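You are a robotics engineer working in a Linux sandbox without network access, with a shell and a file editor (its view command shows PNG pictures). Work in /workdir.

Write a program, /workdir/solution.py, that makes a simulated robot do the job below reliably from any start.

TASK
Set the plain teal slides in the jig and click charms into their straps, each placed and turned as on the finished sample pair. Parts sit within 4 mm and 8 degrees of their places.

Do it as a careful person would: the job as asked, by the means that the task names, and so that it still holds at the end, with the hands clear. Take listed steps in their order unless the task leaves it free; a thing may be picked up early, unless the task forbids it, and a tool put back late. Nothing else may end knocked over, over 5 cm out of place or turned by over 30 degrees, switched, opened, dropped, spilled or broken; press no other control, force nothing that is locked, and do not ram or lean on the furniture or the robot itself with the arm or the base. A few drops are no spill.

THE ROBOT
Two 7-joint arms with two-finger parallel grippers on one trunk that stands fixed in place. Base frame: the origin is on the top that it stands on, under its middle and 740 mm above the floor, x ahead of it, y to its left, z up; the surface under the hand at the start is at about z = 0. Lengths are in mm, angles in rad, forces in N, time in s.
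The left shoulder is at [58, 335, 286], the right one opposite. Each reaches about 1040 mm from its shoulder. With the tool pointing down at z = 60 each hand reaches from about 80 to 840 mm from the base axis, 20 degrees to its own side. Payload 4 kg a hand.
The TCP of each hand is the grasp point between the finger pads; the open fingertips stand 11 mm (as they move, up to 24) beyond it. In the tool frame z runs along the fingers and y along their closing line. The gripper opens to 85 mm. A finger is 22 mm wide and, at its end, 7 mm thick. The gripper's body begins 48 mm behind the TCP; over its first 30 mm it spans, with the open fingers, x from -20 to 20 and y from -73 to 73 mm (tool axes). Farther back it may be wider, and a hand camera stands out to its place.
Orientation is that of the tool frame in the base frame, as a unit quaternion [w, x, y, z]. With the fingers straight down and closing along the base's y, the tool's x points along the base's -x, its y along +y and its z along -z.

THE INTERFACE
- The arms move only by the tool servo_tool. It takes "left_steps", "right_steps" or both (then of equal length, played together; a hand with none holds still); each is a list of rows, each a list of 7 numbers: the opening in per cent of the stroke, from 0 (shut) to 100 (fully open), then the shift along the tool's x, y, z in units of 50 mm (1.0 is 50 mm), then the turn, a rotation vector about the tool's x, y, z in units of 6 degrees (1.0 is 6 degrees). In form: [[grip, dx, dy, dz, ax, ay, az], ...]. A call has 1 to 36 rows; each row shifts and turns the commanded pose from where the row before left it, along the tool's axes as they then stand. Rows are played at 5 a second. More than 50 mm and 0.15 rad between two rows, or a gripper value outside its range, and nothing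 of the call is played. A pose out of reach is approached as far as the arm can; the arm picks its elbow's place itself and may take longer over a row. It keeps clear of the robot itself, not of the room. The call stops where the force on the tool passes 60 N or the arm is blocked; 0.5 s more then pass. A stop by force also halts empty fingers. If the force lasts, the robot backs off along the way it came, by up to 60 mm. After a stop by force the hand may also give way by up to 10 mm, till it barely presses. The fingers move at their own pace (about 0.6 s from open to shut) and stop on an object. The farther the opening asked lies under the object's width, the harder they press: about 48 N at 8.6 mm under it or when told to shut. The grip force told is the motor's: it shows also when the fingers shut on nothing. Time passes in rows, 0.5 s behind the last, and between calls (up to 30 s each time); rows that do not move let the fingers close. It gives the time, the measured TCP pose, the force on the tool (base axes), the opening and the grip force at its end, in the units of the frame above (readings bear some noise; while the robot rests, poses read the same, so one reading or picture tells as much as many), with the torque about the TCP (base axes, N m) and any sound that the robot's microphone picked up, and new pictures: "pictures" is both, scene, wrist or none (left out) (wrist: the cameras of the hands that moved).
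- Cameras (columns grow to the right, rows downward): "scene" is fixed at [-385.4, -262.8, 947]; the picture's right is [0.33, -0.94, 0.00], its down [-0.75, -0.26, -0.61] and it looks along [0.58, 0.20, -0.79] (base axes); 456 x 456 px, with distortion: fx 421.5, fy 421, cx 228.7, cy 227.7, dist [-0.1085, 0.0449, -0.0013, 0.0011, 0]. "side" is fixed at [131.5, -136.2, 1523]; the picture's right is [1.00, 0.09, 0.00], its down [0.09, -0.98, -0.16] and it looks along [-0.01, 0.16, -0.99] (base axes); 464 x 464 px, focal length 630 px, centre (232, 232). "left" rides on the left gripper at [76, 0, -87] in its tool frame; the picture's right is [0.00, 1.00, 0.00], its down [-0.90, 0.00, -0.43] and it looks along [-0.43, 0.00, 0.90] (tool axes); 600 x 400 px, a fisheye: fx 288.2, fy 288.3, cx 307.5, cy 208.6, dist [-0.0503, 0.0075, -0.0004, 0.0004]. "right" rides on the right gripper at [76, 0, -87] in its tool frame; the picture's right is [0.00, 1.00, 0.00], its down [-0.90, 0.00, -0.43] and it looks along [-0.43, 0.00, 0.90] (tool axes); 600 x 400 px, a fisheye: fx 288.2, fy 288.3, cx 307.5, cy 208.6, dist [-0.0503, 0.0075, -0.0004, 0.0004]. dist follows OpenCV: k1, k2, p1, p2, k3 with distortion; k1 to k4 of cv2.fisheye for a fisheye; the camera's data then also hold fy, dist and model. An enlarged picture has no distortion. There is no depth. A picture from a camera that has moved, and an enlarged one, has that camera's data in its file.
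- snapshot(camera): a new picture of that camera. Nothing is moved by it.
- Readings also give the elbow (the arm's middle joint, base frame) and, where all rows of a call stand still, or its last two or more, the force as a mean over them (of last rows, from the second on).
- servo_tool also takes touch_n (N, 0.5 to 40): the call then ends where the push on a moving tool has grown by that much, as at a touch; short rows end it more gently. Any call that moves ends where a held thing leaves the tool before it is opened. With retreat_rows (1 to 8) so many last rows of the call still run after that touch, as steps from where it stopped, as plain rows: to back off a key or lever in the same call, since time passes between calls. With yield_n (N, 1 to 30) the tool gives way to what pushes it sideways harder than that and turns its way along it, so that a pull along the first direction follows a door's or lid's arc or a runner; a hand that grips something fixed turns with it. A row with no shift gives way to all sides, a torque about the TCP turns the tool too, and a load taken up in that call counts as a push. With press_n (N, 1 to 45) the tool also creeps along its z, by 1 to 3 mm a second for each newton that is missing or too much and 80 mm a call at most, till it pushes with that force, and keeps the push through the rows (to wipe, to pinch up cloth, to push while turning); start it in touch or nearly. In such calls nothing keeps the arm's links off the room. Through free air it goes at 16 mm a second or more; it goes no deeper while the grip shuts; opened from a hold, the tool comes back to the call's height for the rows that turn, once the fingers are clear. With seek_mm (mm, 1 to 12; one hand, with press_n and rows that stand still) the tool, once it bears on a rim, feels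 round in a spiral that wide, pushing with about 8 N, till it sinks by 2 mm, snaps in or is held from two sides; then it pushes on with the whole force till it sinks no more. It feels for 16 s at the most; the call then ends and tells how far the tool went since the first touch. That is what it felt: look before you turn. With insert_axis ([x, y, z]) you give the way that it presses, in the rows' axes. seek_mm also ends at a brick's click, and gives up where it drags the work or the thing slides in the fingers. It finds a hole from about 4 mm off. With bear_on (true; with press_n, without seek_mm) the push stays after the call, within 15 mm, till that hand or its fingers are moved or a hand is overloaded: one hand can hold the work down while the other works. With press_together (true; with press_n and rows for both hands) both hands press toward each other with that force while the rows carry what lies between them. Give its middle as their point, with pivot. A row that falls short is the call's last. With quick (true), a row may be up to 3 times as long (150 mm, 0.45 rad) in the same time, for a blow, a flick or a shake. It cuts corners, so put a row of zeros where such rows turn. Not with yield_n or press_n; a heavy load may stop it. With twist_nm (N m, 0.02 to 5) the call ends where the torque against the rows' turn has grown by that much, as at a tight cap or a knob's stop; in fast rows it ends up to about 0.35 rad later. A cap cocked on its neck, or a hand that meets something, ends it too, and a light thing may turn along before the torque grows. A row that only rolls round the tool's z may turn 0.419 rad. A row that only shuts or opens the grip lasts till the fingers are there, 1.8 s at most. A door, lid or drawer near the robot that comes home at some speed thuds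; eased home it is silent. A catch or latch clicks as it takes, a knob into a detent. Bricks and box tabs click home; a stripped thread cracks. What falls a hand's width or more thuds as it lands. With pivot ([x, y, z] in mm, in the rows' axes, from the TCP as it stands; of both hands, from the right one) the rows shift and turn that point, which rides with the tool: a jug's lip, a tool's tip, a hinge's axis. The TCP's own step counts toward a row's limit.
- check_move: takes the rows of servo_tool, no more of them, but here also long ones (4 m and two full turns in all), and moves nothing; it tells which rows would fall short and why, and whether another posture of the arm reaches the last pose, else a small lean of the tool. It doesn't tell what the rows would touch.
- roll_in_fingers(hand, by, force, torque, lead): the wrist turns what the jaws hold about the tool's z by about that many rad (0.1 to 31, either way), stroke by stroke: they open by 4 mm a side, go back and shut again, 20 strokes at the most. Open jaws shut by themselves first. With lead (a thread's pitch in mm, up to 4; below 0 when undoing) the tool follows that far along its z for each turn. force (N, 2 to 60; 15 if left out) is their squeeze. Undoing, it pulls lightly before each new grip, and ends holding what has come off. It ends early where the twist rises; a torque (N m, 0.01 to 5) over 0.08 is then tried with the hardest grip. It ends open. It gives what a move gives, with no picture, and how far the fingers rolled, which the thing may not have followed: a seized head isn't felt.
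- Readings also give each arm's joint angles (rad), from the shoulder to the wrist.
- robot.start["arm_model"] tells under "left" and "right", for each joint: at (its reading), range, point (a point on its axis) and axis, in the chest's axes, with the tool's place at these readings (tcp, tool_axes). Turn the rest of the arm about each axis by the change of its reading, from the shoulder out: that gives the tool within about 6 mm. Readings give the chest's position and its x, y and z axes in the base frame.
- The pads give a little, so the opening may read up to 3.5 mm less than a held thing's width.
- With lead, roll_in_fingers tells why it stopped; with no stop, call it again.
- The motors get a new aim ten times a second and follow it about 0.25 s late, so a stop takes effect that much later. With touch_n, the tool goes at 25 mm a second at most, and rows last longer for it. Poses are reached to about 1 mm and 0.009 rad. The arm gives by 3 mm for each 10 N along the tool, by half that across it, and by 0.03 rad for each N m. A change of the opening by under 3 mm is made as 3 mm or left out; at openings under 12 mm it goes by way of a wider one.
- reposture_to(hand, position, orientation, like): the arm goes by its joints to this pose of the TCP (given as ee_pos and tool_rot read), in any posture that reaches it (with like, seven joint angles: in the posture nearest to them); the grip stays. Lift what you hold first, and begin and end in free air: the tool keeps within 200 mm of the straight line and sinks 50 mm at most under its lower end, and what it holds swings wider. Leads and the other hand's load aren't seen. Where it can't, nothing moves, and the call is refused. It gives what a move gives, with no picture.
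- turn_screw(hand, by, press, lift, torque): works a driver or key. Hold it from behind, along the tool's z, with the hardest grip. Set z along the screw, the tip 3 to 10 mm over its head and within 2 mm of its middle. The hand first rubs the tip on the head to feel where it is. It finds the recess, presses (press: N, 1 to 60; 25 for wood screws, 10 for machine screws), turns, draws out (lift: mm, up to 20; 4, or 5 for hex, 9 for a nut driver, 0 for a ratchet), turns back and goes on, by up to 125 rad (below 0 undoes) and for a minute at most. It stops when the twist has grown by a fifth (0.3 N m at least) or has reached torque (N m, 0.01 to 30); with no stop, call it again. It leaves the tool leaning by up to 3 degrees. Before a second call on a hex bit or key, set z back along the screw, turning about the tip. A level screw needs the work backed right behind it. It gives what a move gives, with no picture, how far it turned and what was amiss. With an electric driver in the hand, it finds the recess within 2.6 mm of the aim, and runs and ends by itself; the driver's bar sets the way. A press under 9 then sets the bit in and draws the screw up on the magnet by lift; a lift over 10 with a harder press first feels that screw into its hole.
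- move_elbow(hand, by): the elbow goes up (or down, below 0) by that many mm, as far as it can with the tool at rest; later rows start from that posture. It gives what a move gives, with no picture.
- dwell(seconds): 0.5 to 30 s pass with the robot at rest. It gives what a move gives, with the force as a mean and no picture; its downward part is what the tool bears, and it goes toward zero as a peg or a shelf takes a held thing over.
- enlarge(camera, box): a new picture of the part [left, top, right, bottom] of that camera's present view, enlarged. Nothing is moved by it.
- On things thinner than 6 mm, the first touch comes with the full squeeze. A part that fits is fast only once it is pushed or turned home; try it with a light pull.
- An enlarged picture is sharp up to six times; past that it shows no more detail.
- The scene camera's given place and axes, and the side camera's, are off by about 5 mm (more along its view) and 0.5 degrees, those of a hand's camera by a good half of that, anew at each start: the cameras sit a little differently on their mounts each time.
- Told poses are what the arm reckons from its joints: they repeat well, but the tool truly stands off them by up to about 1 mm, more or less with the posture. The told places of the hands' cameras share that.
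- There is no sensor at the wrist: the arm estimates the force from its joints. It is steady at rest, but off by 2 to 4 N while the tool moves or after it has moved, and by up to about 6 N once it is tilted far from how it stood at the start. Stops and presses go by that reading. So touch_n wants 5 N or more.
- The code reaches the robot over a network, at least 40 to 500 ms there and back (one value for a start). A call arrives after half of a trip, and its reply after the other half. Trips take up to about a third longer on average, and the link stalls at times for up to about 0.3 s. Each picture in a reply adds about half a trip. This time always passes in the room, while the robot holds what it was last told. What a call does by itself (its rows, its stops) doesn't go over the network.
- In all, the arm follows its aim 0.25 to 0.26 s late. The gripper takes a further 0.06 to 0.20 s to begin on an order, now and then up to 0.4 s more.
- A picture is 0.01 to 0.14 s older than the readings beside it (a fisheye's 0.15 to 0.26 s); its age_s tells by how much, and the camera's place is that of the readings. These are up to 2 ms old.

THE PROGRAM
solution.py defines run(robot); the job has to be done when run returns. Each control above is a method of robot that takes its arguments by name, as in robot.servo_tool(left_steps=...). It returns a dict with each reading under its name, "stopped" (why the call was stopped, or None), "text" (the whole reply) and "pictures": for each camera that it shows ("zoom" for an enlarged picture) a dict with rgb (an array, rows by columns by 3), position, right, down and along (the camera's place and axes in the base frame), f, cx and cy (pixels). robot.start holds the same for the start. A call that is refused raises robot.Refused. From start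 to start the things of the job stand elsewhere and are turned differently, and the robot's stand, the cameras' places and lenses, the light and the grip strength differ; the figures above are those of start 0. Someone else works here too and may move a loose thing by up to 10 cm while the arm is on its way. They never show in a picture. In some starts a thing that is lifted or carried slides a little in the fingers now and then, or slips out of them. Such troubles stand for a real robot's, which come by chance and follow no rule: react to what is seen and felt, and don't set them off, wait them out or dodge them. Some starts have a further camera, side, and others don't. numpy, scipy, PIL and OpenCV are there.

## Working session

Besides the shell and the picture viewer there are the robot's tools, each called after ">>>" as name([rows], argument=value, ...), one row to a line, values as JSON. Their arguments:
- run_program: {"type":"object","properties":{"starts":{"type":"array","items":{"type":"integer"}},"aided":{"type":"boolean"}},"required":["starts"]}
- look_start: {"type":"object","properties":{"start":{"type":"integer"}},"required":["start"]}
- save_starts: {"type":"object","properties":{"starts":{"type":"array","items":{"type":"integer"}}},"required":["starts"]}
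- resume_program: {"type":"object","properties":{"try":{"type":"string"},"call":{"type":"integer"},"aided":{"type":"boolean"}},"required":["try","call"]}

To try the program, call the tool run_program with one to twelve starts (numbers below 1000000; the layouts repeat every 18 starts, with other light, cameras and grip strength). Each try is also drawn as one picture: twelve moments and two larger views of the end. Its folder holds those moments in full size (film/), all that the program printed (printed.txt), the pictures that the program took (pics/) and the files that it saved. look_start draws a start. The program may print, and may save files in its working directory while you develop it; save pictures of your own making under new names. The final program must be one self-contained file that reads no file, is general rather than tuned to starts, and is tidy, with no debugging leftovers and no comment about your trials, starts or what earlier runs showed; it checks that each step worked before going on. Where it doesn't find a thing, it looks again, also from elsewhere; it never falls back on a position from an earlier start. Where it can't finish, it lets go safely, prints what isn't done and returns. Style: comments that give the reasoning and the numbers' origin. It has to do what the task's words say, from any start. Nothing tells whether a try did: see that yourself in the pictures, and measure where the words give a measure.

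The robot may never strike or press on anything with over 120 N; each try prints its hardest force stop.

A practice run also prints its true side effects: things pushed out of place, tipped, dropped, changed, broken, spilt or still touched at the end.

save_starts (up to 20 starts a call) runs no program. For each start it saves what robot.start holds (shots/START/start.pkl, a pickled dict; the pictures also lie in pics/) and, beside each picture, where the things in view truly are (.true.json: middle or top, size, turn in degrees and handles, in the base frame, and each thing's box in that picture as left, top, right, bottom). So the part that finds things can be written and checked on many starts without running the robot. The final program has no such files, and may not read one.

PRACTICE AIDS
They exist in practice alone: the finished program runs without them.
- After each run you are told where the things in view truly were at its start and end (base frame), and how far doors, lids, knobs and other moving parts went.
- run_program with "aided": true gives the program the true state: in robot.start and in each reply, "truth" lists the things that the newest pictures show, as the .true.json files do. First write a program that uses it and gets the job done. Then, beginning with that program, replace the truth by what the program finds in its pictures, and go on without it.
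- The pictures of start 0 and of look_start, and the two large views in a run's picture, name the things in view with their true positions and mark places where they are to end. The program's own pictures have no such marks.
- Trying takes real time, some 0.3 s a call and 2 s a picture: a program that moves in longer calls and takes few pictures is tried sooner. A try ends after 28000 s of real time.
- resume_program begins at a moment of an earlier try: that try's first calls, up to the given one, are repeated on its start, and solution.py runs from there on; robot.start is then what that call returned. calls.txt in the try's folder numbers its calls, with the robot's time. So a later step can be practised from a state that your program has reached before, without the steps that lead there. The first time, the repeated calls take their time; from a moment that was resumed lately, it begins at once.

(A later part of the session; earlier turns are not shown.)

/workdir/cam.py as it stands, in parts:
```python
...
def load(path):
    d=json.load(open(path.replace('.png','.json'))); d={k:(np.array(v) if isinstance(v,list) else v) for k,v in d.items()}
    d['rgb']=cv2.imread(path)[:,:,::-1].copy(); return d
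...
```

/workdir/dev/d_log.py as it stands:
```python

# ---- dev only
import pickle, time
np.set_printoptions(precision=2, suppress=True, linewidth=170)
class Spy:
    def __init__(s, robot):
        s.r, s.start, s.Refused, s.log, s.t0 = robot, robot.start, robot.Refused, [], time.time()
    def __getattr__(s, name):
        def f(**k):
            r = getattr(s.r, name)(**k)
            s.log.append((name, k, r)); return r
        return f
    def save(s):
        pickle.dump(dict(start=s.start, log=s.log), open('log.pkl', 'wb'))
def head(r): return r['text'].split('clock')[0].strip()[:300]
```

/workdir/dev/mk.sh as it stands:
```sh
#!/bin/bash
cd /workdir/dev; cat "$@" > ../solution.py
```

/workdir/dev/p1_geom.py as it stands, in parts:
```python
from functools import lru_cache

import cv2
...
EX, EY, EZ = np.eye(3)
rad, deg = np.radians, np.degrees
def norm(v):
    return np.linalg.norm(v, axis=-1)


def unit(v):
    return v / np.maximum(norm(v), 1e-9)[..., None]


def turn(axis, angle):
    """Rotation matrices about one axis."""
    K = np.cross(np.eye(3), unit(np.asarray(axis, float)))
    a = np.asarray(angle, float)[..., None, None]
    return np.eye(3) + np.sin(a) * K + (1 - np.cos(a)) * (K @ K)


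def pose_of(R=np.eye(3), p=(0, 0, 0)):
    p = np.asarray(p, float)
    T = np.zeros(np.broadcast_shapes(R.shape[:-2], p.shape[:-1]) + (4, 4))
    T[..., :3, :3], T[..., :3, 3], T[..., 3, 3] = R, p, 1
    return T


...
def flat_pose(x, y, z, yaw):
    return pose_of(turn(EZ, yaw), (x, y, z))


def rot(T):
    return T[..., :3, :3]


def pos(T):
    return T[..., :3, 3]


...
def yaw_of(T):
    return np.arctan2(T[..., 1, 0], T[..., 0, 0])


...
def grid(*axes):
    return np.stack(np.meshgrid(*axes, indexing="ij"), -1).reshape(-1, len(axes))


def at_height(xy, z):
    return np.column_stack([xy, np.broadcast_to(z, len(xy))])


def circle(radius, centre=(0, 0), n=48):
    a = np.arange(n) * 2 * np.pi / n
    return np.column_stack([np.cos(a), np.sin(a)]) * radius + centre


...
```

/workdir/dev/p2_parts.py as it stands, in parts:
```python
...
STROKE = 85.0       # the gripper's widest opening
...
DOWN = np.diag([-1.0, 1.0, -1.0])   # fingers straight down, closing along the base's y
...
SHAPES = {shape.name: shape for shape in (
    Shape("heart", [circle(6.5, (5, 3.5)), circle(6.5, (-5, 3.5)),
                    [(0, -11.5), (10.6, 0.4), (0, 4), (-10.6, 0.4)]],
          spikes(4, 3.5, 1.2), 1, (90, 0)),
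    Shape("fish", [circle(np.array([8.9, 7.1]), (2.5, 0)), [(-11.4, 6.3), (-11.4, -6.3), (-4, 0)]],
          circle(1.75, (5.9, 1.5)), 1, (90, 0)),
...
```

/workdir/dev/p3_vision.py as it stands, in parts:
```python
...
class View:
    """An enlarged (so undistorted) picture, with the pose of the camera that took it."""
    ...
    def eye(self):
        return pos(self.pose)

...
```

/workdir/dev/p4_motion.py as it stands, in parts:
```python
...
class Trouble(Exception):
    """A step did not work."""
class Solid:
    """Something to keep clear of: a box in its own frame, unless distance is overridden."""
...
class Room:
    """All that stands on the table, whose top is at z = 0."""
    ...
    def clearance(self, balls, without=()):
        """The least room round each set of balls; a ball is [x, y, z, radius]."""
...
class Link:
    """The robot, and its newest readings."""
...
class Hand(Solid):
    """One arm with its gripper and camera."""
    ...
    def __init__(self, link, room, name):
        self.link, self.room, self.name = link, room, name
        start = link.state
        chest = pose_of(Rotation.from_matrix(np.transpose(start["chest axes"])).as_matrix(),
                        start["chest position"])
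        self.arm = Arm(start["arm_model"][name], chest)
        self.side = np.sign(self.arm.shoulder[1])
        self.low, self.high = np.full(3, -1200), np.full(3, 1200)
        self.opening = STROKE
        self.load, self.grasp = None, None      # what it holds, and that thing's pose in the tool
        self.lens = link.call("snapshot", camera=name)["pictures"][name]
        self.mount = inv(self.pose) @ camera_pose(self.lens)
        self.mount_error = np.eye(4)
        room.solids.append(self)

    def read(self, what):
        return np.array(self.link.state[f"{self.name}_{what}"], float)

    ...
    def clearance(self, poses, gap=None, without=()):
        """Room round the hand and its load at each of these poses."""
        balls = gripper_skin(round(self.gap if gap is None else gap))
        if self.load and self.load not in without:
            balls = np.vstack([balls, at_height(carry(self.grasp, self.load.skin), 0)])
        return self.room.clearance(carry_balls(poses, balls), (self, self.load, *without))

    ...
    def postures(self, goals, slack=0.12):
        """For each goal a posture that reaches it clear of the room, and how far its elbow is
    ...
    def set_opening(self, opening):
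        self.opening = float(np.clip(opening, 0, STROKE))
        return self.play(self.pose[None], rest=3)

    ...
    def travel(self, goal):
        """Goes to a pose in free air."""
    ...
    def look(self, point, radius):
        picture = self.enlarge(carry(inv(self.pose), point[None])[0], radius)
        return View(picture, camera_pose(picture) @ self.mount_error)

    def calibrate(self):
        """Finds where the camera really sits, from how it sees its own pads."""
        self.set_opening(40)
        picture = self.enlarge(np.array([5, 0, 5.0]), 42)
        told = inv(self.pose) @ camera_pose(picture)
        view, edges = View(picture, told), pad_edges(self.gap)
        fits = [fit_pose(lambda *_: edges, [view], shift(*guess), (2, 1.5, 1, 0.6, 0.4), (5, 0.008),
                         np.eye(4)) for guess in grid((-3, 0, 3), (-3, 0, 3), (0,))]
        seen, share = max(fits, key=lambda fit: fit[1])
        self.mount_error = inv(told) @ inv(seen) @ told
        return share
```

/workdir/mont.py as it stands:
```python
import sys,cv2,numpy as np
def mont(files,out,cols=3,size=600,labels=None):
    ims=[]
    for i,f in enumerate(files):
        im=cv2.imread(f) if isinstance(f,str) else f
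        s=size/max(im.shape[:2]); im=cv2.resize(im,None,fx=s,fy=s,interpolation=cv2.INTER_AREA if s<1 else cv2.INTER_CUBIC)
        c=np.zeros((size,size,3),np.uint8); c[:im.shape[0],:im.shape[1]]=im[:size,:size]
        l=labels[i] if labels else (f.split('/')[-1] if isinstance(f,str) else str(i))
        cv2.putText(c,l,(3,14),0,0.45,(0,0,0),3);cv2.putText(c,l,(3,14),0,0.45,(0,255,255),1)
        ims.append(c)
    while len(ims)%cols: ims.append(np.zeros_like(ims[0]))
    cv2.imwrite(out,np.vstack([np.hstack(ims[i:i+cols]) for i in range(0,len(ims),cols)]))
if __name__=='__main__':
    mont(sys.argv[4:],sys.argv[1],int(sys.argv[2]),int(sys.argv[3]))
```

```bash
cd /workdir && python - <<'EOF'
s=open('dev/p4_motion.py').read()
s=s.replace('''    def calibrate(self):''','''    def viewpoints(self, point, radius, distance, others=()):
        """Tool poses that show a ball from that distance, the handiest first.

        They look from at least 27 degrees beside the other views.  The fingers begin 14 degrees
        under the picture's middle, and the picture ends 36 degrees above it.
        """
        half = deg(np.arctan(radius / distance))
        offs = rad([-10] if half > 15 else [half - 31, -8, 16 - half])
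        rays = turn(EX, -offs) @ EZ @ rot(self.mount).T
        leans = [np.eye(3)] + [turn((*axis, 0), rad(lean)) for lean in (20, 40) for axis in circle(1, n=8)]
        yaws = turn(EZ, yaw_of(self.pose @ pose_of(DOWN)) + np.arange(12) * np.pi / 6)
        R = np.repeat((np.array(leans)[:, None] @ yaws @ DOWN).reshape(-1, 3, 3), len(rays), 0)
        sight = (R @ np.resize(rays, (len(R), 3))[..., None])[..., 0]
        poses = pose_of(R, point - sight * distance - R @ pos(self.mount))
        q, swung = self.postures(poses, 0.2)
        cost = 0.5 * np.abs(q - self.q).sum(1) + 3 * swung + 3 * np.arccos(-sight[:, 2])
        for view in others:
            cost[sight @ unit(point - view.eye) > np.cos(rad(27))] = np.inf
        for i in np.argsort(cost)[:np.isfinite(cost).sum()]:
            line = at_height(point - sight[i] * np.arange(35, distance, 12.0)[:, None], min(radius, 12))
            if self.room.clearance(line, (self,)) > 0 and self.clearance(poses[i]) > 20:
                yield poses[i]

    def inspect(self, point, radius, distance, others=()):
        """Goes where a ball can be seen, and takes an enlarged picture of it."""
        if self.opening < STROKE and not self.load:
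            self.set_opening(STROKE)
        for pose in islice(self.viewpoints(point, radius, distance, others), 4):
            with suppress(Trouble):
                self.travel(pose)
                return self.look(point, radius)
        raise Trouble(f"the {self.name} hand finds no place to look from")

    def calibrate(self):''').replace('grid((-3, 0, 3), (-3, 0, 3), (0,))','grid(*[(-3, 0, 3)] * 3)')
open('dev/p4_motion.py','w').write(s)
s=open('dev/p1_geom.py').read()
s=s.replace('from functools import lru_cache\n','from contextlib import suppress\nfrom functools import lru_cache\nfrom itertools import islice\n')
open('dev/p1_geom.py','w').write(s)
EOF
cat > dev/d_truth.py <<'EOF'
class Rig:
    """dev: room from the truth"""
    def __init__(s, robot):
        s.spy = Spy(robot); s.link = Link(s.spy); s.room = Room(); s.views = []
        s.L, s.R = s.hands = [Hand(s.link, s.room, h) for h in ('left', 'right')]
        s.cal = [h.calibrate() for h in s.hands]
        print('cal', s.cal, [pos(h.mount_error) for h in s.hands])
        t = s.truth()
        offs = {'sample sign': (274, -220), 'charm rack': (5, -205), 'finished left-foot sample': (265, 53), 'finished right-foot sample': (265, -53), 'leaf charm': (55,-180)}
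        for k in t:
            if k['name'] in offs: s.J = np.r_[np.array(k['centre'][:2]) - offs[k['name']], 0]
        P = pose_of(p=s.J)
        s.jig = Solid(P, (-122, -120, 0), (122, 120, 14)); s.rack = Solid(P, (-123, -260, 0), (133, -150, 14))
        s.room.solids += [s.jig, s.rack, Solid(P, (150, -115, 0), (380, 115, 73)), Solid(P, (232, -302, 0), (318, -138, 93)),
                          Solid(P, (440, -2000, 0), (900, 2000, 2000)), Solid(P, (-900, 640, 0), (900, 2000, 2000)),
                          Solid(P, (-130, -2000, 0), (900, -440, 75)), Solid(P, (220, -2000, 0), (900, -590, 250))]
        s.slides = {}
        for k in t:
            if k['name'].startswith('plain'):
                s.slides[k['name'].split()[2][:-5]] = so = Solid(flat_pose(*k['centre'][:2], 0, rad(k['yaw'] + 90)), (-107, -43, 0), (107, 43, 60)); s.room.solids.append(so)
    def truth(s):
        seen = {}
        for r in [s.spy.start] + [l[2] for l in s.spy.log]:
            t = r.get('truth') or []
            if isinstance(t, dict): t = t.get('things', [])
            for k in t: seen[(k['name'], tuple(np.round(np.array(k['centre']) / 6)))] = k
        out = []
        for k in seen.values():
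            if not any(o['name'] == k['name'] and norm(np.subtract(o['centre'], k['centre'])) < 5 for o in out): out.append(k)
        return out
    def park(s, h):
        y = min(600, s.J[1] + 500) if h is s.L else -600
        for yaw in (0, 45, -45, 90, -90, 180):
            for g in [pose_of(turn(EZ, rad(yaw)) @ DOWN, (330, y, 330))]:
                q, sw = h.postures(g[None])
                if sw[0] == 0 and abs(q[0, 6] - h.q[6]) < 1.5:
                    try: return h.travel(g)
                    except Trouble as e: print('park', e)
        print('no park', h.name)
    def use(s, h):
        o = s.L if h is s.R else s.R
        if o.side * pos(o.pose)[1] < (min(600, s.J[1] + 500) if o is s.L else 600) - 10: s.park(o)
        return h
    def see(s, tag, p, r, d, n=1, hand=None):
        p = np.array(p, float)
        hs = [hand] if hand else sorted(s.hands, key=lambda h: abs(norm((p - h.arm.shoulder)[:2]) - 400) - 90 * (h is getattr(s, 'last', None)))
        for h in hs:
            try:
                s.use(h); vs = []; s.last = h
                for i in range(n):
                    v = h.inspect(p, r, d, vs); vs.append(v); s.keep(tag, h, v, p)
                return vs
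            except Trouble as e: print(tag, p, e)
    def keep(s, tag, h, v, p=None):
        pic = [l for l in s.spy.log if l[0] == 'enlarge'][-1][2]['pictures']['zoom']
        s.views.append(dict(tag=tag, hand=h.name, pic=pic, pose=v.pose, tool=h.pose, gap=h.gap, p=p))
    def save(s):
        pickle.dump(dict(views=s.views, truth=s.truth(), J=s.J, calls=[(n, k, {a: b for a, b in r.items() if a not in ('pictures', 'truth')}) for n, k, r in s.spy.log]), open('log.pkl', 'wb'))
        print('clock', s.link.state['clock'], 'real', round(time.time() - s.spy.t0), 'calls', len(s.spy.log))
EOF
cat > dev/x3.py <<'EOF'
def run(robot):
    g = Rig(robot); J = g.J
    try:
        g.see('over', (330, 0, 0), 400, 480)
        g.see('jig', J + (0, 0, 12), 135, 330)
        for x, y in ((200, -300), (-150, -300), (-150, 0), (200, 0), (200, 380), (-100, 380)):
            g.see('tile', J + (x, y, 10), 200, 450)
        for k in g.truth():
            if k['name'].startswith('plain'): g.see(k['name'], k['centre'], 125, 320, 1)
        for y in (53, -53): g.see('sample', J + (298, y, 68), 45, 230, 1)
        g.see('samples', J + (265, 0, 40), 125, 330, 1)
        cs = [k for k in g.truth() if k['name'].split()[0] in SHAPES]
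        for k in sorted(cs, key=lambda k: k['centre'][1]): g.see(k['name'], k['centre'], 26, 190, 3)
    finally:
        g.save()
EOF
dev/mk.sh p1_geom.py p2_parts.py p3_vision.py p4_motion.py d_log.py d_truth.py x3.py
```

```text
(no output)
```

>>> run_program(starts=[2,13], aided=true)

```text
start 2: the program ran to its end; ended at 173 s after 79 calls; force stops 0; side effects: none; picture: runs/006_start2/film.png
truly, at the start (base frame, mm): plain teal left-foot slide middle [217.0, 525.0, 30.0], turned -46.0 degrees; plain teal right-foot slide middle [259.0, 328.0, 30.0], turned -107.0 degrees; star charm middle [151.0, 130.0, 9.0], turned 128.0 degrees; heart charm middle [269.0, 15.0, 9.0], turned -1.0 degrees; fish charm middle [378.0, 7.0, 11.0], turned -12.0 degrees; flower charm middle [429.0, 8.0, 9.0], turned 124.0 degrees; flower charm middle [84.0, -42.0, 9.0], turned -9.0 degrees; star charm middle [339.0, -211.0, 9.0], turned -50.0 degrees; heart charm middle [189.0, -139.0, 11.0], turned 3.0 degrees; fish charm middle [359.0, -149.0, 7.0], turned 145.0 degrees; leaf charm middle [365.0, -35.0, 15.0], turned -75.0 degrees; cloud charm middle [415.0, -86.0, 15.0], turned -150.0 degrees; charm rack middle [315.0, -60.0, 7.0], turned -90.0 degrees; sample sign middle [584.0, -75.0, 46.0], turned -90.0 degrees; finished right-foot sample middle [575.0, 92.0, 38.0], turned -90.0 degrees; finished left-foot sample middle [575.0, 198.0, 38.0], turned -90.0 degrees
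truly, at the end (base frame, mm): plain teal left-foot slide middle [217.0, 525.0, 30.0], turned -46.0 degrees; plain teal right-foot slide middle [259.0, 328.0, 30.0], turned -107.0 degrees; star charm middle [151.0, 130.0, 9.0], turned 128.0 degrees; heart charm middle [269.0, 15.0, 9.0], turned -1.0 degrees; fish charm middle [378.0, 7.0, 11.0], turned -12.0 degrees; flower charm middle [429.0, 8.0, 9.0], turned 124.0 degrees; flower charm middle [84.0, -42.0, 9.0], turned -9.0 degrees; star charm middle [339.0, -211.0, 9.0], turned -50.0 degrees; heart charm middle [189.0, -139.0, 11.0], turned 3.0 degrees; fish charm middle [359.0, -149.0, 7.0], turned 145.0 degrees; charm rack middle [315.0, -60.0, 7.0], turned -90.0 degrees; leaf charm middle [365.0, -35.0, 15.0], turned -75.0 degrees; cloud charm middle [415.0, -86.0, 15.0], turned -150.0 degrees; finished left-foot sample middle [575.0, 198.0, 38.0], turned -90.0 degrees; finished right-foot sample middle [575.0, 92.0, 38.0], turned -90.0 degrees
cal [np.float64(1.0), np.float64(0.8976377952755905)] [array([-1.62,  0.91, -0.16]), array([-1.03,  1.37,  3.24])]
tile [510. 145.  10.] the left hand finds no place to look from
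tile [510. 145.  10.] the right hand finds no place to look from
tile [210. 525.  10.] the left hand finds no place to look from
tile [210. 525.  10.] the right hand finds no place to look from
plain teal left-foot slide [217. 525.  30.] the left hand finds no place to look from
plain teal left-foot slide [217. 525.  30.] the right hand finds no place to look from
plain teal right-foot slide [259. 328.  30.] the right hand finds no place to look from
plain teal right-foot slide [259. 328.  30.] the left hand finds no place to look from
samples [575. 145.  40.] the left hand finds no place to look from
samples [575. 145.  40.] the right hand finds no place to look from
clock 172.7 real 239 calls 79

start 13: the program ran to its end; ended at 185 s after 87 calls; force stops 0; side effects: none; picture: runs/006_start13/film.png
truly, at the start (base frame, mm): plain teal left-foot slide middle [242.0, 385.0, 30.0], turned 92.0 degrees; plain teal right-foot slide middle [222.0, 214.0, 30.0], turned -90.0 degrees; star charm middle [61.0, -241.0, 9.0], turned -117.0 degrees; heart charm middle [285.0, -139.0, 8.0], turned -147.0 degrees; fish charm middle [234.0, -335.0, 7.0], turned -34.0 degrees; flower charm middle [437.0, -197.0, 9.0], turned -132.0 degrees; flower charm middle [101.0, 54.0, 9.0], turned 19.0 degrees; star charm middle [318.0, -289.0, 9.0], turned 93.0 degrees; heart charm middle [58.0, -90.0, 8.0], turned 74.0 degrees; fish charm middle [51.0, -167.0, 7.0], turned 61.0 degrees; sample sign middle [534.0, -225.0, 46.0], turned -90.0 degrees; cloud charm middle [365.0, -236.0, 15.0], turned -150.0 degrees; finished left-foot sample middle [525.0, 48.0, 38.0], turned -90.0 degrees; leaf charm middle [315.0, -185.0, 15.0], turned -75.0 degrees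; finished right-foot sample middle [525.0, -58.0, 38.0], turned -90.0 degrees; charm rack middle [265.0, -210.0, 7.0], turned -90.0 degrees
truly, at the end (base frame, mm): plain teal left-foot slide middle [242.0, 385.0, 30.0], turned 92.0 degrees; plain teal right-foot slide middle [222.0, 214.0, 30.0], turned -90.0 degrees; star charm middle [61.0, -241.0, 9.0], turned -117.0 degrees; heart charm middle [285.0, -139.0, 8.0], turned -147.0 degrees; fish charm middle [234.0, -335.0, 7.0], turned -34.0 degrees; flower charm middle [437.0, -197.0, 9.0], turned -132.0 degrees; flower charm middle [101.0, 54.0, 9.0], turned 19.0 degrees; star charm middle [318.0, -289.0, 9.0], turned 93.0 degrees; heart charm middle [58.0, -90.0, 8.0], turned 74.0 degrees; fish charm middle [51.0, -167.0, 7.0], turned 61.0 degrees; charm rack middle [265.0, -210.0, 7.0], turned -90.0 degrees; leaf charm middle [315.0, -185.0, 15.0], turned -75.0 degrees; cloud charm middle [365.0, -236.0, 15.0], turned -150.0 degrees; finished left-foot sample middle [525.0, 48.0, 38.0], turned -90.0 degrees
cal [np.float64(0.9960629921259843), np.float64(0.6692913385826772)] [array([-0.96,  0.77, -1.36]), array([2.96, 0.62, 1.22])]
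tile [460.  -5.  10.] the left hand finds no place to look from
tile [460.  -5.  10.] the right hand finds no place to look from
tile [160. 375.  10.] the left hand finds no place to look from
tile [160. 375.  10.] the right hand finds no place to look from
plain teal left-foot slide [242. 385.  30.] the left hand finds no place to look from
plain teal left-foot slide [242. 385.  30.] the right hand finds no place to look from
plain teal right-foot slide [222. 214.  30.] the right hand finds no place to look from
plain teal right-foot slide [222. 214.  30.] the left hand finds no place to look from
samples [525.  -5.  40.] the left hand finds no place to look from
samples [525.  -5.  40.] the right hand finds no place to look from
clock 184.6 real 262 calls 87
```

```bash
ls /workdir/runs
```

```text
002_start1
003_start0
004_start0
005_start0
006_start13
006_start2
```

```bash
cd /workdir && sed -i 's/np.arange(35, distance, 12.0)\[:, None\], min(radius, 12))/np.arange(radius + 10, distance, 12.0)[:, None], 12)/' dev/p4_motion.py && cat > /tmp/v.py <<'EOF'
import sys,pickle,numpy as np
sys.path.insert(0,'/workdir')
from mont import mont
d=pickle.load(open(sys.argv[1]+'/log.pkl','rb'))
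sel=[i for i,v in enumerate(d['views']) if any(t in v['tag'] for t in sys.argv[4].split(','))] if len(sys.argv)>4 else range(len(d['views']))
mont([d['views'][i]['pic']['rgb'][:,:,::-1].copy() for i in sel],'/tmp/a.png',int(sys.argv[2]),int(sys.argv[3]),[f"{i} {d['views'][i]['tag']} {d['views'][i]['hand']}" for i in sel])
EOF
python /tmp/v.py runs/006_start13 7 260; cat runs/006_start13/calls.txt | cut -c1-110 | head -50
```

```text
1 0.1 s snapshot
2 0.3 s snapshot
3 2.1 s servo_tool
4 2.2 s enlarge
5 4.9 s servo_tool
6 5.0 s enlarge
7 9.7 s servo_tool
8 11.7 s move_elbow
9 13.5 s servo_tool
10 15.9 s servo_tool
11 16.0 s enlarge
12 18.2 s servo_tool
13 18.5 s enlarge
14 22.5 s servo_tool
15 24.3 s servo_tool
16 26.9 s servo_tool
17 27.0 s enlarge
18 29.6 s servo_tool
19 35.0 s servo_tool
20 36.8 s move_elbow
21 36.9 s enlarge
22 39.2 s servo_tool
23 39.3 s enlarge
24 44.1 s servo_tool
25 47.4 s servo_tool
26 47.5 s enlarge
27 50.6 s servo_tool
28 59.1 s servo_tool
29 59.2 s enlarge
30 61.5 s servo_tool
31 61.6 s enlarge
32 66.9 s servo_tool
33 71.2 s servo_tool
34 72.7 s move_elbow
35 73.0 s enlarge
36 76.6 s servo_tool
37 78.0 s move_elbow
38 78.0 s enlarge
39 80.9 s servo_tool
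40 81.0 s enlarge
41 84.1 s servo_tool
42 84.2 s enlarge
43 87.6 s servo_tool
44 87.7 s enlarge
45 91.9 s servo_tool
46 92.0 s enlarge
47 95.3 s servo_tool
48 101.3 s servo_tool
49 101.4 s enlarge
50 104.9 s servo_tool
```

View /tmp/a.png

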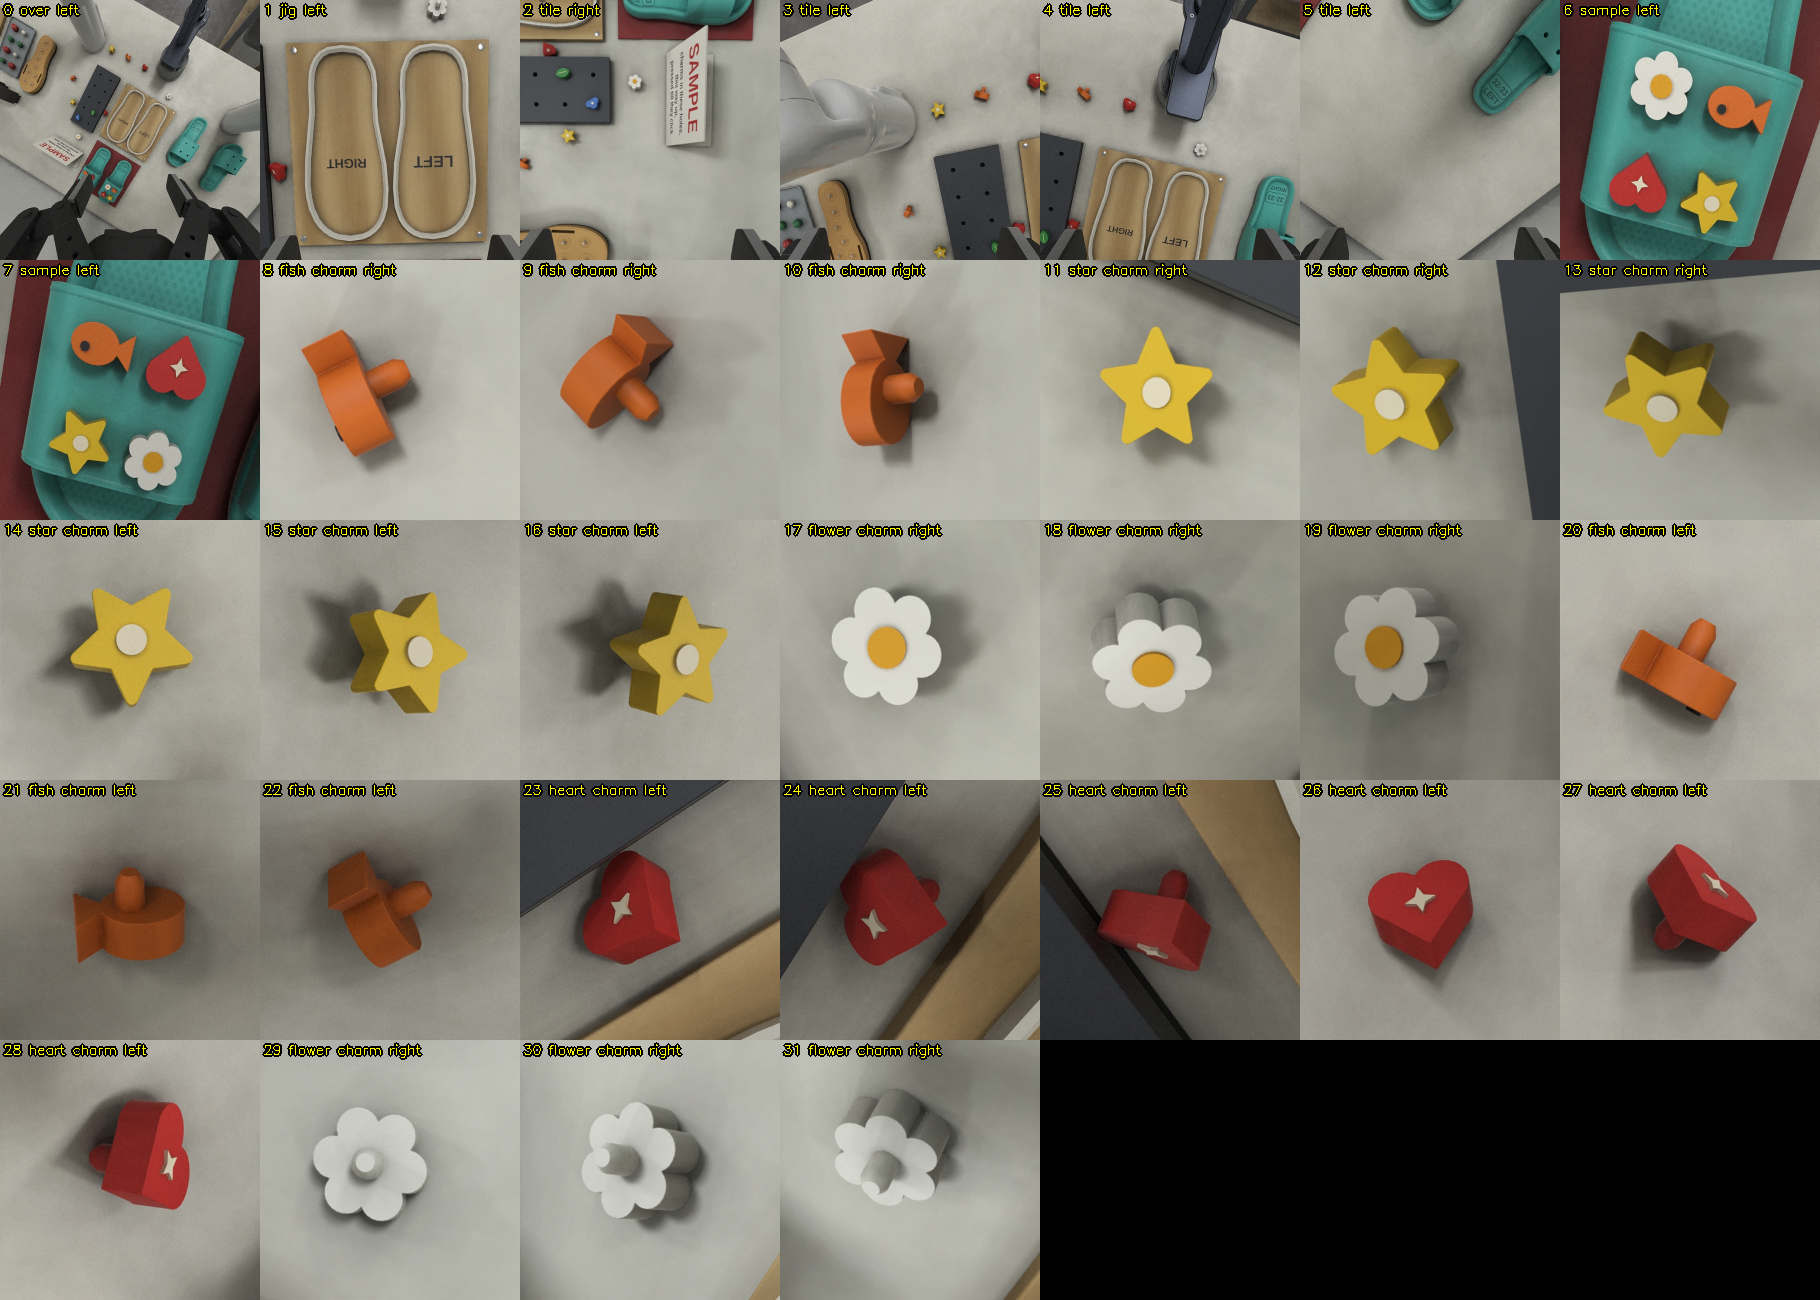

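```bash
cd /workdir && python - <<'EOF'
s=open('dev/d_truth.py').read()
s=s.replace("s.cal = [h.calibrate() for h in s.hands]","s.cal = []\n        for h in s.hands:\n            s.cal.append(round(float(h.calibrate()), 2)); s.keep('cal', h, View(s.spy.log[-1][2]['pictures']['zoom'], np.eye(4)))")
open('dev/d_truth.py','w').write(s)
EOF
dev/mk.sh p1_geom.py p2_parts.py p3_vision.py p4_motion.py d_log.py d_truth.py x3.py
```

```text
(no output)
```

>>> run_program(starts=[1,7,9,10,12,14,15,17], aided=true)

```text
start 1: the program ran to its end; ended at 149 s after 85 calls; force stops 0; side effects: none; picture: runs/007_start1/film.png
truly, at the start (base frame, mm): plain teal left-foot slide middle [450.0, 600.0, 30.0], turned -92.0 degrees; plain teal right-foot slide middle [312.0, 437.0, 30.0], turned 74.0 degrees; star charm middle [145.0, -2.0, 9.0], turned 122.0 degrees; heart charm middle [50.0, 192.0, 8.0], turned -43.0 degrees; fish charm middle [503.0, 38.0, 7.0], turned -136.0 degrees; flower charm middle [24.0, 83.0, 9.0], turned 157.0 degrees; flower charm middle [230.0, 115.0, 8.0], turned 127.0 degrees; star charm middle [375.0, -111.0, 9.0], turned 142.0 degrees; heart charm middle [157.0, 311.0, 8.0], turned 8.0 degrees; fish charm middle [334.0, -59.0, 7.0], turned -150.0 degrees; cloud charm middle [415.0, 14.0, 15.0], turned -150.0 degrees; leaf charm middle [365.0, 65.0, 15.0], turned -75.0 degrees; charm rack middle [315.0, 40.0, 7.0], turned -90.0 degrees; sample sign middle [584.0, 25.0, 46.0], turned -90.0 degrees; finished left-foot sample middle [575.0, 298.0, 38.0], turned -90.0 degrees; finished right-foot sample middle [575.0, 192.0, 38.0], turned -90.0 degrees
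truly, at the end (base frame, mm): plain teal left-foot slide middle [450.0, 600.0, 30.0], turned -92.0 degrees; plain teal right-foot slide middle [312.0, 437.0, 30.0], turned 74.0 degrees; star charm middle [145.0, -2.0, 9.0], turned 122.0 degrees; heart charm middle [50.0, 192.0, 8.0], turned -43.0 degrees; fish charm middle [503.0, 38.0, 7.0], turned -136.0 degrees; flower charm middle [24.0, 83.0, 9.0], turned 157.0 degrees; flower charm middle [230.0, 115.0, 8.0], turned 127.0 degrees; star charm middle [375.0, -111.0, 9.0], turned 142.0 degrees; heart charm middle [157.0, 311.0, 8.0], turned 8.0 degrees; fish charm middle [334.0, -59.0, 7.0], turned -150.0 degrees; charm rack middle [315.0, 40.0, 7.0], turned -90.0 degrees; leaf charm middle [365.0, 65.0, 15.0], turned -75.0 degrees; cloud charm middle [415.0, 14.0, 15.0], turned -150.0 degrees; finished right-foot sample middle [575.0, 192.0, 38.0], turned -90.0 degrees; finished left-foot sample middle [575.0, 298.0, 38.0], turned -90.0 degrees
cal [1.0, 0.69] [array([ 3.24,  1.61, -0.31]), array([ 3.07, -0.84,  4.65])]
clock 148.9 real 232 calls 85

start 7: the program ran to its end; ended at 179 s after 90 calls; force stops 0; side effects: none; picture: runs/007_start7/film.png
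truly, at the start (base frame, mm): plain teal left-foot slide middle [189.0, 668.0, 30.0], turned -38.0 degrees; plain teal right-foot slide middle [249.0, 434.0, 30.0], turned -104.0 degrees; star charm middle [130.0, 237.0, 9.0], turned 58.0 degrees; heart charm middle [88.0, 188.0, 8.0], turned -161.0 degrees; fish charm middle [20.0, 162.0, 7.0], turned -16.0 degrees; flower charm middle [121.0, 13.0, 9.0], turned 63.0 degrees; flower charm middle [147.0, 220.0, 9.0], turned 57.0 degrees; star charm middle [359.0, -112.0, 9.0], turned 50.0 degrees; heart charm middle [445.0, 126.0, 7.0], turned 68.0 degrees; fish charm middle [348.0, -66.0, 7.0], turned -109.0 degrees; leaf charm middle [365.0, 65.0, 15.0], turned -75.0 degrees; cloud charm middle [415.0, 14.0, 15.0], turned -150.0 degrees; charm rack middle [315.0, 40.0, 7.0], turned -90.0 degrees; sample sign middle [584.0, 25.0, 46.0], turned -90.0 degrees; finished right-foot sample middle [575.0, 192.0, 38.0], turned -90.0 degrees; left-foot massage sole middle [315.0, -245.0, 15.0], turned -92.0 degrees
truly, at the end (base frame, mm): plain teal left-foot slide middle [189.0, 668.0, 30.0], turned -38.0 degrees; plain teal right-foot slide middle [249.0, 434.0, 30.0], turned -104.0 degrees; star charm middle [130.0, 237.0, 9.0], turned 58.0 degrees; heart charm middle [88.0, 188.0, 8.0], turned -161.0 degrees; fish charm middle [20.0, 162.0, 7.0], turned -16.0 degrees; flower charm middle [121.0, 13.0, 9.0], turned 63.0 degrees; flower charm middle [147.0, 220.0, 9.0], turned 57.0 degrees; star charm middle [359.0, -112.0, 9.0], turned 50.0 degrees; heart charm middle [445.0, 126.0, 7.0], turned 68.0 degrees; fish charm middle [348.0, -66.0, 7.0], turned -109.0 degrees; charm rack middle [315.0, 40.0, 7.0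], turned -90.0 degrees; leaf charm middle [365.0, 65.0, 15.0], turned -75.0 degrees; cloud charm middle [415.0, 14.0, 15.0], turned -150.0 degrees
cal [1.0, 0.87] [array([-2.38,  0.51, -4.57]), array([-1.18,  1.05,  3.4 ])]
clock 179.2 real 278 calls 90

start 9: the program ran to its end; ended at 242 s after 94 calls; force stops 0; side effects: none; picture: runs/007_start9/film.png
truly, at the start (base frame, mm): plain teal left-foot slide middle [273.0, 442.0, 30.0], turned -65.0 degrees; plain teal right-foot slide middle [271.0, 238.0, 30.0], turned 83.0 degrees; star charm middle [118.0, 15.0, 9.0], turned 137.0 degrees; heart charm middle [362.0, -85.0, 6.0], turned -71.0 degrees; fish charm middle [107.0, -223.0, 7.0], turned -178.0 degrees; flower charm middle [348.0, -275.0, 9.0], turned -176.0 degrees; flower charm middle [242.0, -299.0, 9.0], turned 18.0 degrees; star charm middle [498.0, -120.0, 9.0], turned 107.0 degrees; heart charm middle [216.0, -90.0, 8.0], turned 159.0 degrees; fish charm middle [150.0, -114.0, 7.0], turned 176.0 degrees; sample sign middle [584.0, -175.0, 46.0], turned -90.0 degrees; cloud charm middle [415.0, -186.0, 15.0], turned -150.0 degrees; finished left-foot sample middle [575.0, 98.0, 38.0], turned -90.0 degrees; leaf charm middle [365.0, -135.0, 15.0], turned -75.0 degrees; charm rack middle [315.0, -160.0, 7.0], turned -90.0 degrees; finished right-foot sample middle [575.0, -8.0, 38.0], turned -90.0 degrees
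truly, at the end (base frame, mm): plain teal left-foot slide middle [273.0, 442.0, 30.0], turned -65.0 degrees; plain teal right-foot slide middle [271.0, 238.0, 30.0], turned 83.0 degrees; star charm middle [118.0, 15.0, 9.0], turned 137.0 degrees; heart charm middle [362.0, -85.0, 6.0], turned -71.0 degrees; fish charm middle [107.0, -223.0, 7.0], turned -178.0 degrees; flower charm middle [348.0, -275.0, 9.0], turned -176.0 degrees; flower charm middle [242.0, -299.0, 9.0], turned 18.0 degrees; star charm middle [498.0, -120.0, 9.0], turned 107.0 degrees; heart charm middle [216.0, -90.0, 8.0], turned 159.0 degrees; fish charm middle [150.0, -114.0, 7.0], turned 176.0 degrees; charm rack middle [315.0, -160.0, 7.0], turned -90.0 degrees; leaf charm middle [365.0, -135.0, 15.0], turned -75.0 degrees; cloud charm middle [415.0, -186.0, 15.0], turned -150.0 degrees; finished right-foot sample middle [575.0, -8.0, 38.0], turned -90.0 degrees; finished left-foot sample middle [575.0, 98.0, 38.0], turned -90.0 degrees
cal [1.0, 1.0] [array([-1.09,  1.17, -7.88]), array([-0.35,  0.28, -2.69])]
fish charm [ 150. -114.    7.] the left hand finds no place to look from
clock 241.5 real 387 calls 94

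start 10: the program ran to its end; ended at 200 s after 97 calls; force stops 0; side effects: none; picture: runs/007_start10/film.png
truly, at the start (base frame, mm): plain teal left-foot slide middle [421.0, 312.0, 30.0], turned 8.0 degrees; plain teal right-foot slide middle [223.0, 161.0, 30.0], turned 128.0 degrees; star charm middle [81.0, -26.0, 9.0], turned 60.0 degrees; heart charm middle [504.0, -246.0, 8.0], turned -82.0 degrees; fish charm middle [175.0, -168.0, 7.0], turned 104.0 degrees; flower charm middle [142.0, -218.0, 9.0], turned -23.0 degrees; flower charm middle [67.0, -124.0, 9.0], turned -87.0 degrees; star charm middle [346.0, -191.0, 11.0], turned -27.0 degrees; heart charm middle [413.0, -355.0, 11.0], turned 10.0 degrees; fish charm middle [119.0, -275.0, 7.0], turned 160.0 degrees; cloud charm middle [415.0, -286.0, 15.0], turned -150.0 degrees; leaf charm middle [365.0, -235.0, 15.0], turned -75.0 degrees; charm rack middle [315.0, -260.0, 7.0], turned -90.0 degrees; left-foot massage sole middle [315.0, -545.0, 15.0], turned -92.0 degrees; sample sign middle [584.0, -275.0, 46.0], turned -90.0 degrees; finished left-foot sample middle [575.0, -2.0, 38.0], turned -90.0 degrees
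truly, at the end (base frame, mm): plain teal left-foot slide middle [421.0, 312.0, 30.0], turned 8.0 degrees; plain teal right-foot slide middle [223.0, 161.0, 30.0], turned 128.0 degrees; star charm middle [81.0, -26.0, 9.0], turned 60.0 degrees; heart charm middle [504.0, -246.0, 8.0], turned -82.0 degrees; fish charm middle [154.0, -94.0, 7.0], turned 100.0 degrees; flower charm middle [142.0, -218.0, 9.0], turned -23.0 degrees; flower charm middle [67.0, -124.0, 9.0], turned -87.0 degrees; star charm middle [346.0, -191.0, 11.0], turned -27.0 degrees; heart charm middle [413.0, -355.0, 11.0], turned 10.0 degrees; fish charm middle [119.0, -275.0, 7.0], turned 160.0 degrees; charm rack middle [315.0, -260.0, 7.0], turned -90.0 degrees; leaf charm middle [365.0, -235.0, 15.0], turned -75.0 degrees; left-foot massage sole middle [315.0, -545.0, 15.0], turned -92.0 degrees; small white knob middle [324.0, -661.0, 11.0], turned -90.0 degrees; sandal strap middle [485.0, -620.0, 35.0], turned -95.0 degrees; large red knob middle [372.0, -661.0, 12.0], turned -90.0 degrees
cal [1.0, 1.0] [array([-0.99, -0.63, -1.3 ]), array([-1.36,  0.26,  0.6 ])]
clock 199.6 real 300 calls 97

start 12: the program ran to its end; ended at 196 s after 92 calls; force stops 0; side effects: none; picture: runs/007_start12/film.png
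truly, at the start (base frame, mm): plain teal left-foot slide middle [296.0, 173.0, 30.0], turned -90.0 degrees; plain teal right-foot slide middle [284.0, 39.0, 30.0], turned 83.0 degrees; star charm middle [78.0, -191.0, 9.0], turned -73.0 degrees; heart charm middle [15.0, -250.0, 8.0], turned 178.0 degrees; fish charm middle [121.0, -122.0, 7.0], turned 2.0 degrees; flower charm middle [235.0, -288.0, 9.0], turned 121.0 degrees; flower charm middle [438.0, -352.0, 9.0], turned 111.0 degrees; star charm middle [55.0, -438.0, 9.0], turned 158.0 degrees; heart charm middle [228.0, -479.0, 11.0], turned 68.0 degrees; fish charm middle [454.0, -478.0, 7.0], turned 79.0 degrees; sandal strap middle [435.0, -720.0, 35.0], turned -95.0 degrees; finished left-foot sample middle [525.0, -102.0, 38.0], turned -90.0 degrees; left-foot massage sole middle [265.0, -645.0, 15.0], turned -92.0 degrees; sample sign middle [534.0, -375.0, 46.0], turned -90.0 degrees; large red knob middle [322.0, -761.0, 12.0], turned -90.0 degrees; finished right-foot sample middle [525.0, -208.0, 38.0], turned -90.0 degrees
truly, at the end (base frame, mm): plain teal left-foot slide middle [296.0, 173.0, 30.0], turned -90.0 degrees; plain teal right-foot slide middle [284.0, 39.0, 30.0], turned 83.0 degrees; star charm middle [78.0, -191.0, 9.0], turned -73.0 degrees; heart charm middle [15.0, -250.0, 8.0], turned 178.0 degrees; fish charm middle [121.0, -122.0, 7.0], turned 2.0 degrees; flower charm middle [235.0, -288.0, 9.0], turned 121.0 degrees; flower charm middle [438.0, -352.0, 9.0], turned 111.0 degrees; star charm middle [55.0, -438.0, 9.0], turned 158.0 degrees; heart charm middle [228.0, -479.0, 11.0], turned 68.0 degrees; fish charm middle [454.0, -478.0, 7.0], turned 79.0 degrees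; charm rack middle [265.0, -360.0, 7.0], turned -90.0 degrees; leaf charm middle [315.0, -335.0, 15.0], turned -75.0 degrees; left-foot massage sole middle [265.0, -645.0, 15.0], turned -92.0 degrees; sandal strap middle [435.0, -720.0, 35.0], turned -95.0 degrees; large red knob middle [322.0, -761.0, 12.0], turned -90.0 degrees; small white knob middle [274.0, -761.0, 11.0], turned -90.0 degrees
cal [1.0, 1.0] [array([-1.51,  3.74,  3.38]), array([ 1.3 , -1.18,  1.23])]
clock 195.5 real 308 calls 92

start 14: the program ran to its end; ended at 227 s after 98 calls; force stops 0; side effects: none; picture: runs/007_start14/film.png
truly, at the start (base frame, mm): plain teal left-foot slide middle [258.0, 350.0, 30.0], turned 45.0 degrees; plain teal right-foot slide middle [249.0, 135.0, 30.0], turned -82.0 degrees; star charm middle [123.0, -259.0, 9.0], turned -46.0 degrees; heart charm middle [504.0, -257.0, 8.0], turned -115.0 degrees; fish charm middle [395.0, -189.0, 7.0], turned 159.0 degrees; flower charm middle [69.0, -64.0, 9.0], turned 20.0 degrees; flower charm middle [193.0, -360.0, 9.0], turned 5.0 degrees; star charm middle [380.0, -357.0, 9.0], turned 162.0 degrees; heart charm middle [124.0, -119.0, 11.0], turned -119.0 degrees; fish charm middle [315.0, -194.0, 9.0], turned -27.0 degrees; finished left-foot sample middle [575.0, -2.0, 38.0], turned -90.0 degrees; finished right-foot sample middle [575.0, -108.0, 38.0], turned -90.0 degrees; cloud charm middle [415.0, -286.0, 15.0], turned -150.0 degrees; leaf charm middle [365.0, -235.0, 15.0], turned -75.0 degrees; charm rack middle [315.0, -260.0, 7.0], turned -90.0 degrees; sample sign middle [584.0, -275.0, 46.0], turned -90.0 degrees
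truly, at the end (base frame, mm): plain teal left-foot slide middle [258.0, 350.0, 30.0], turned 45.0 degrees; plain teal right-foot slide middle [249.0, 135.0, 30.0], turned -82.0 degrees; star charm middle [123.0, -259.0, 9.0], turned -46.0 degrees; heart charm middle [504.0, -257.0, 8.0], turned -115.0 degrees; fish charm middle [395.0, -189.0, 7.0], turned 159.0 degrees; flower charm middle [69.0, -64.0, 9.0], turned 20.0 degrees; flower charm middle [193.0, -360.0, 9.0], turned 5.0 degrees; star charm middle [380.0, -357.0, 9.0], turned 162.0 degrees; heart charm middle [124.0, -119.0, 11.0], turned -119.0 degrees; fish charm middle [315.0, -194.0, 9.0], turned -27.0 degrees; charm rack middle [315.0, -260.0, 7.0], turned -90.0 degrees; leaf charm middle [365.0, -235.0, 15.0], turned -75.0 degrees; left-foot massage sole middle [315.0, -545.0, 15.0], turned -92.0 degrees; small white knob middle [324.0, -661.0, 11.0], turned -90.0 degrees; sandal strap middle [485.0, -620.0, 35.0], turned -95.0 degrees; large red knob middle [372.0, -661.0, 12.0], turned -90.0 degrees
cal [1.0, 1.0] [array([-2.41,  2.36, -8.54]), array([0.11, 1.91, 7.34])]
clock 226.4 real 336 calls 98

start 15: the program ran to its end; ended at 195 s after 91 calls; force stops 0; side effects: none; picture: runs/007_start15/film.png
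truly, at the start (base frame, mm): plain teal left-foot slide middle [322.0, 397.0, 30.0], turned -50.0 degrees; plain teal right-foot slide middle [205.0, 213.0, 30.0], turned -94.0 degrees; star charm middle [113.0, -45.0, 9.0], turned 145.0 degrees; heart charm middle [240.0, -334.0, 8.0], turned 49.0 degrees; fish charm middle [6.0, -100.0, 7.0], turned 73.0 degrees; flower charm middle [84.0, -100.0, 9.0], turned -50.0 degrees; flower charm middle [84.0, 58.0, 9.0], turned 151.0 degrees; star charm middle [63.0, -247.0, 9.0], turned -37.0 degrees; heart charm middle [226.0, -308.0, 11.0], turned 175.0 degrees; fish charm middle [444.0, -201.0, 7.0], turned 78.0 degrees; finished left-foot sample middle [525.0, 48.0, 38.0], turned -90.0 degrees; sample sign middle [534.0, -225.0, 46.0], turned -90.0 degrees; cloud charm middle [365.0, -236.0, 15.0], turned -150.0 degrees; leaf charm middle [315.0, -185.0, 15.0], turned -75.0 degrees; finished right-foot sample middle [525.0, -58.0, 38.0], turned -90.0 degrees; charm rack middle [265.0, -210.0, 7.0], turned -90.0 degrees
truly, at the end (base frame, mm): plain teal left-foot slide middle [322.0, 397.0, 30.0], turned -50.0 degrees; plain teal right-foot slide middle [205.0, 213.0, 30.0], turned -94.0 degrees; star charm middle [113.0, -45.0, 9.0], turned 145.0 degrees; heart charm middle [240.0, -334.0, 8.0], turned 49.0 degrees; fish charm middle [6.0, -100.0, 7.0], turned 73.0 degrees; flower charm middle [84.0, -100.0, 9.0], turned -50.0 degrees; flower charm middle [84.0, 58.0, 9.0], turned 151.0 degrees; star charm middle [63.0, -247.0, 9.0], turned -37.0 degrees; heart charm middle [226.0, -308.0, 11.0], turned 175.0 degrees; fish charm middle [444.0, -201.0, 7.0], turned 78.0 degrees; leaf charm middle [315.0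, -185.0, 15.0], turned -75.0 degrees; charm rack middle [265.0, -210.0, 7.0], turned -90.0 degrees; finished left-foot sample middle [525.0, 48.0, 38.0], turned -90.0 degrees; finished right-foot sample middle [525.0, -58.0, 38.0], turned -90.0 degrees; cloud charm middle [365.0, -236.0, 15.0], turned -150.0 degrees
cal [1.0, 1.0] [array([-1.97,  1.89,  0.66]), array([-0.32,  4.13, -1.78])]
clock 194.2 real 293 calls 91

start 17: the program ran to its end; ended at 150 s after 89 calls; force stops 0; side effects: none; picture: runs/007_start17/film.png
truly, at the start (base frame, mm): plain teal left-foot slide middle [307.0, 412.0, 30.0], turned 163.0 degrees; plain teal right-foot slide middle [334.0, 201.0, 30.0], turned -74.0 degrees; star charm middle [463.0, -325.0, 9.0], turned 137.0 degrees; heart charm middle [299.0, -347.0, 8.0], turned -45.0 degrees; fish charm middle [341.0, -278.0, 7.0], turned -28.0 degrees; flower charm middle [138.0, -34.0, 9.0], turned 142.0 degrees; flower charm middle [442.0, -119.0, 7.0], turned 34.0 degrees; star charm middle [307.0, -138.0, 11.0], turned 81.0 degrees; heart charm middle [254.0, -268.0, 14.0], turned 101.0 degrees; fish charm middle [493.0, -189.0, 7.0], turned -160.0 degrees; finished left-foot sample middle [575.0, 48.0, 38.0], turned -90.0 degrees; finished right-foot sample middle [575.0, -58.0, 38.0], turned -90.0 degrees; sample sign middle [584.0, -225.0, 46.0], turned -90.0 degrees; sandal strap middle [485.0, -570.0, 35.0], turned -95.0 degrees; cloud charm middle [415.0, -236.0, 15.0], turned -150.0 degrees; left-foot massage sole middle [315.0, -495.0, 15.0], turned -92.0 degrees
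truly, at the end (base frame, mm): plain teal left-foot slide middle [307.0, 412.0, 30.0], turned 163.0 degrees; plain teal right-foot slide middle [334.0, 201.0, 30.0], turned -74.0 degrees; star charm middle [463.0, -325.0, 9.0], turned 137.0 degrees; heart charm middle [299.0, -347.0, 8.0], turned -45.0 degrees; fish charm middle [341.0, -278.0, 7.0], turned -28.0 degrees; flower charm middle [138.0, -34.0, 9.0], turned 142.0 degrees; flower charm middle [442.0, -119.0, 7.0], turned 34.0 degrees; star charm middle [307.0, -138.0, 11.0], turned 81.0 degrees; heart charm middle [254.0, -268.0, 14.0], turned 101.0 degrees; fish charm middle [493.0, -189.0, 7.0], turned -160.0 degrees; charm rack middle [315.0, -210.0, 7.0], turned -90.0 degrees; leaf charm middle [365.0, -185.0, 15.0], turned -75.0 degrees; cloud charm middle [415.0, -236.0, 15.0], turned -150.0 degrees; finished right-foot sample middle [575.0, -58.0, 38.0], turned -90.0 degrees; finished left-foot sample middle [575.0, 48.0, 38.0], turned -90.0 degrees
cal [1.0, 1.0] [array([ 3.83,  0.87, -0.42]), array([-0.5 , -0.29,  5.99])]
clock 149.8 real 244 calls 89
```

```bash
ls /workdir/runs
```

```text
002_start1
003_start0
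004_start0
005_start0
006_start13
006_start2
007_start1
007_start10
007_start12
007_start14
007_start15
007_start17
007_start7
007_start9
```

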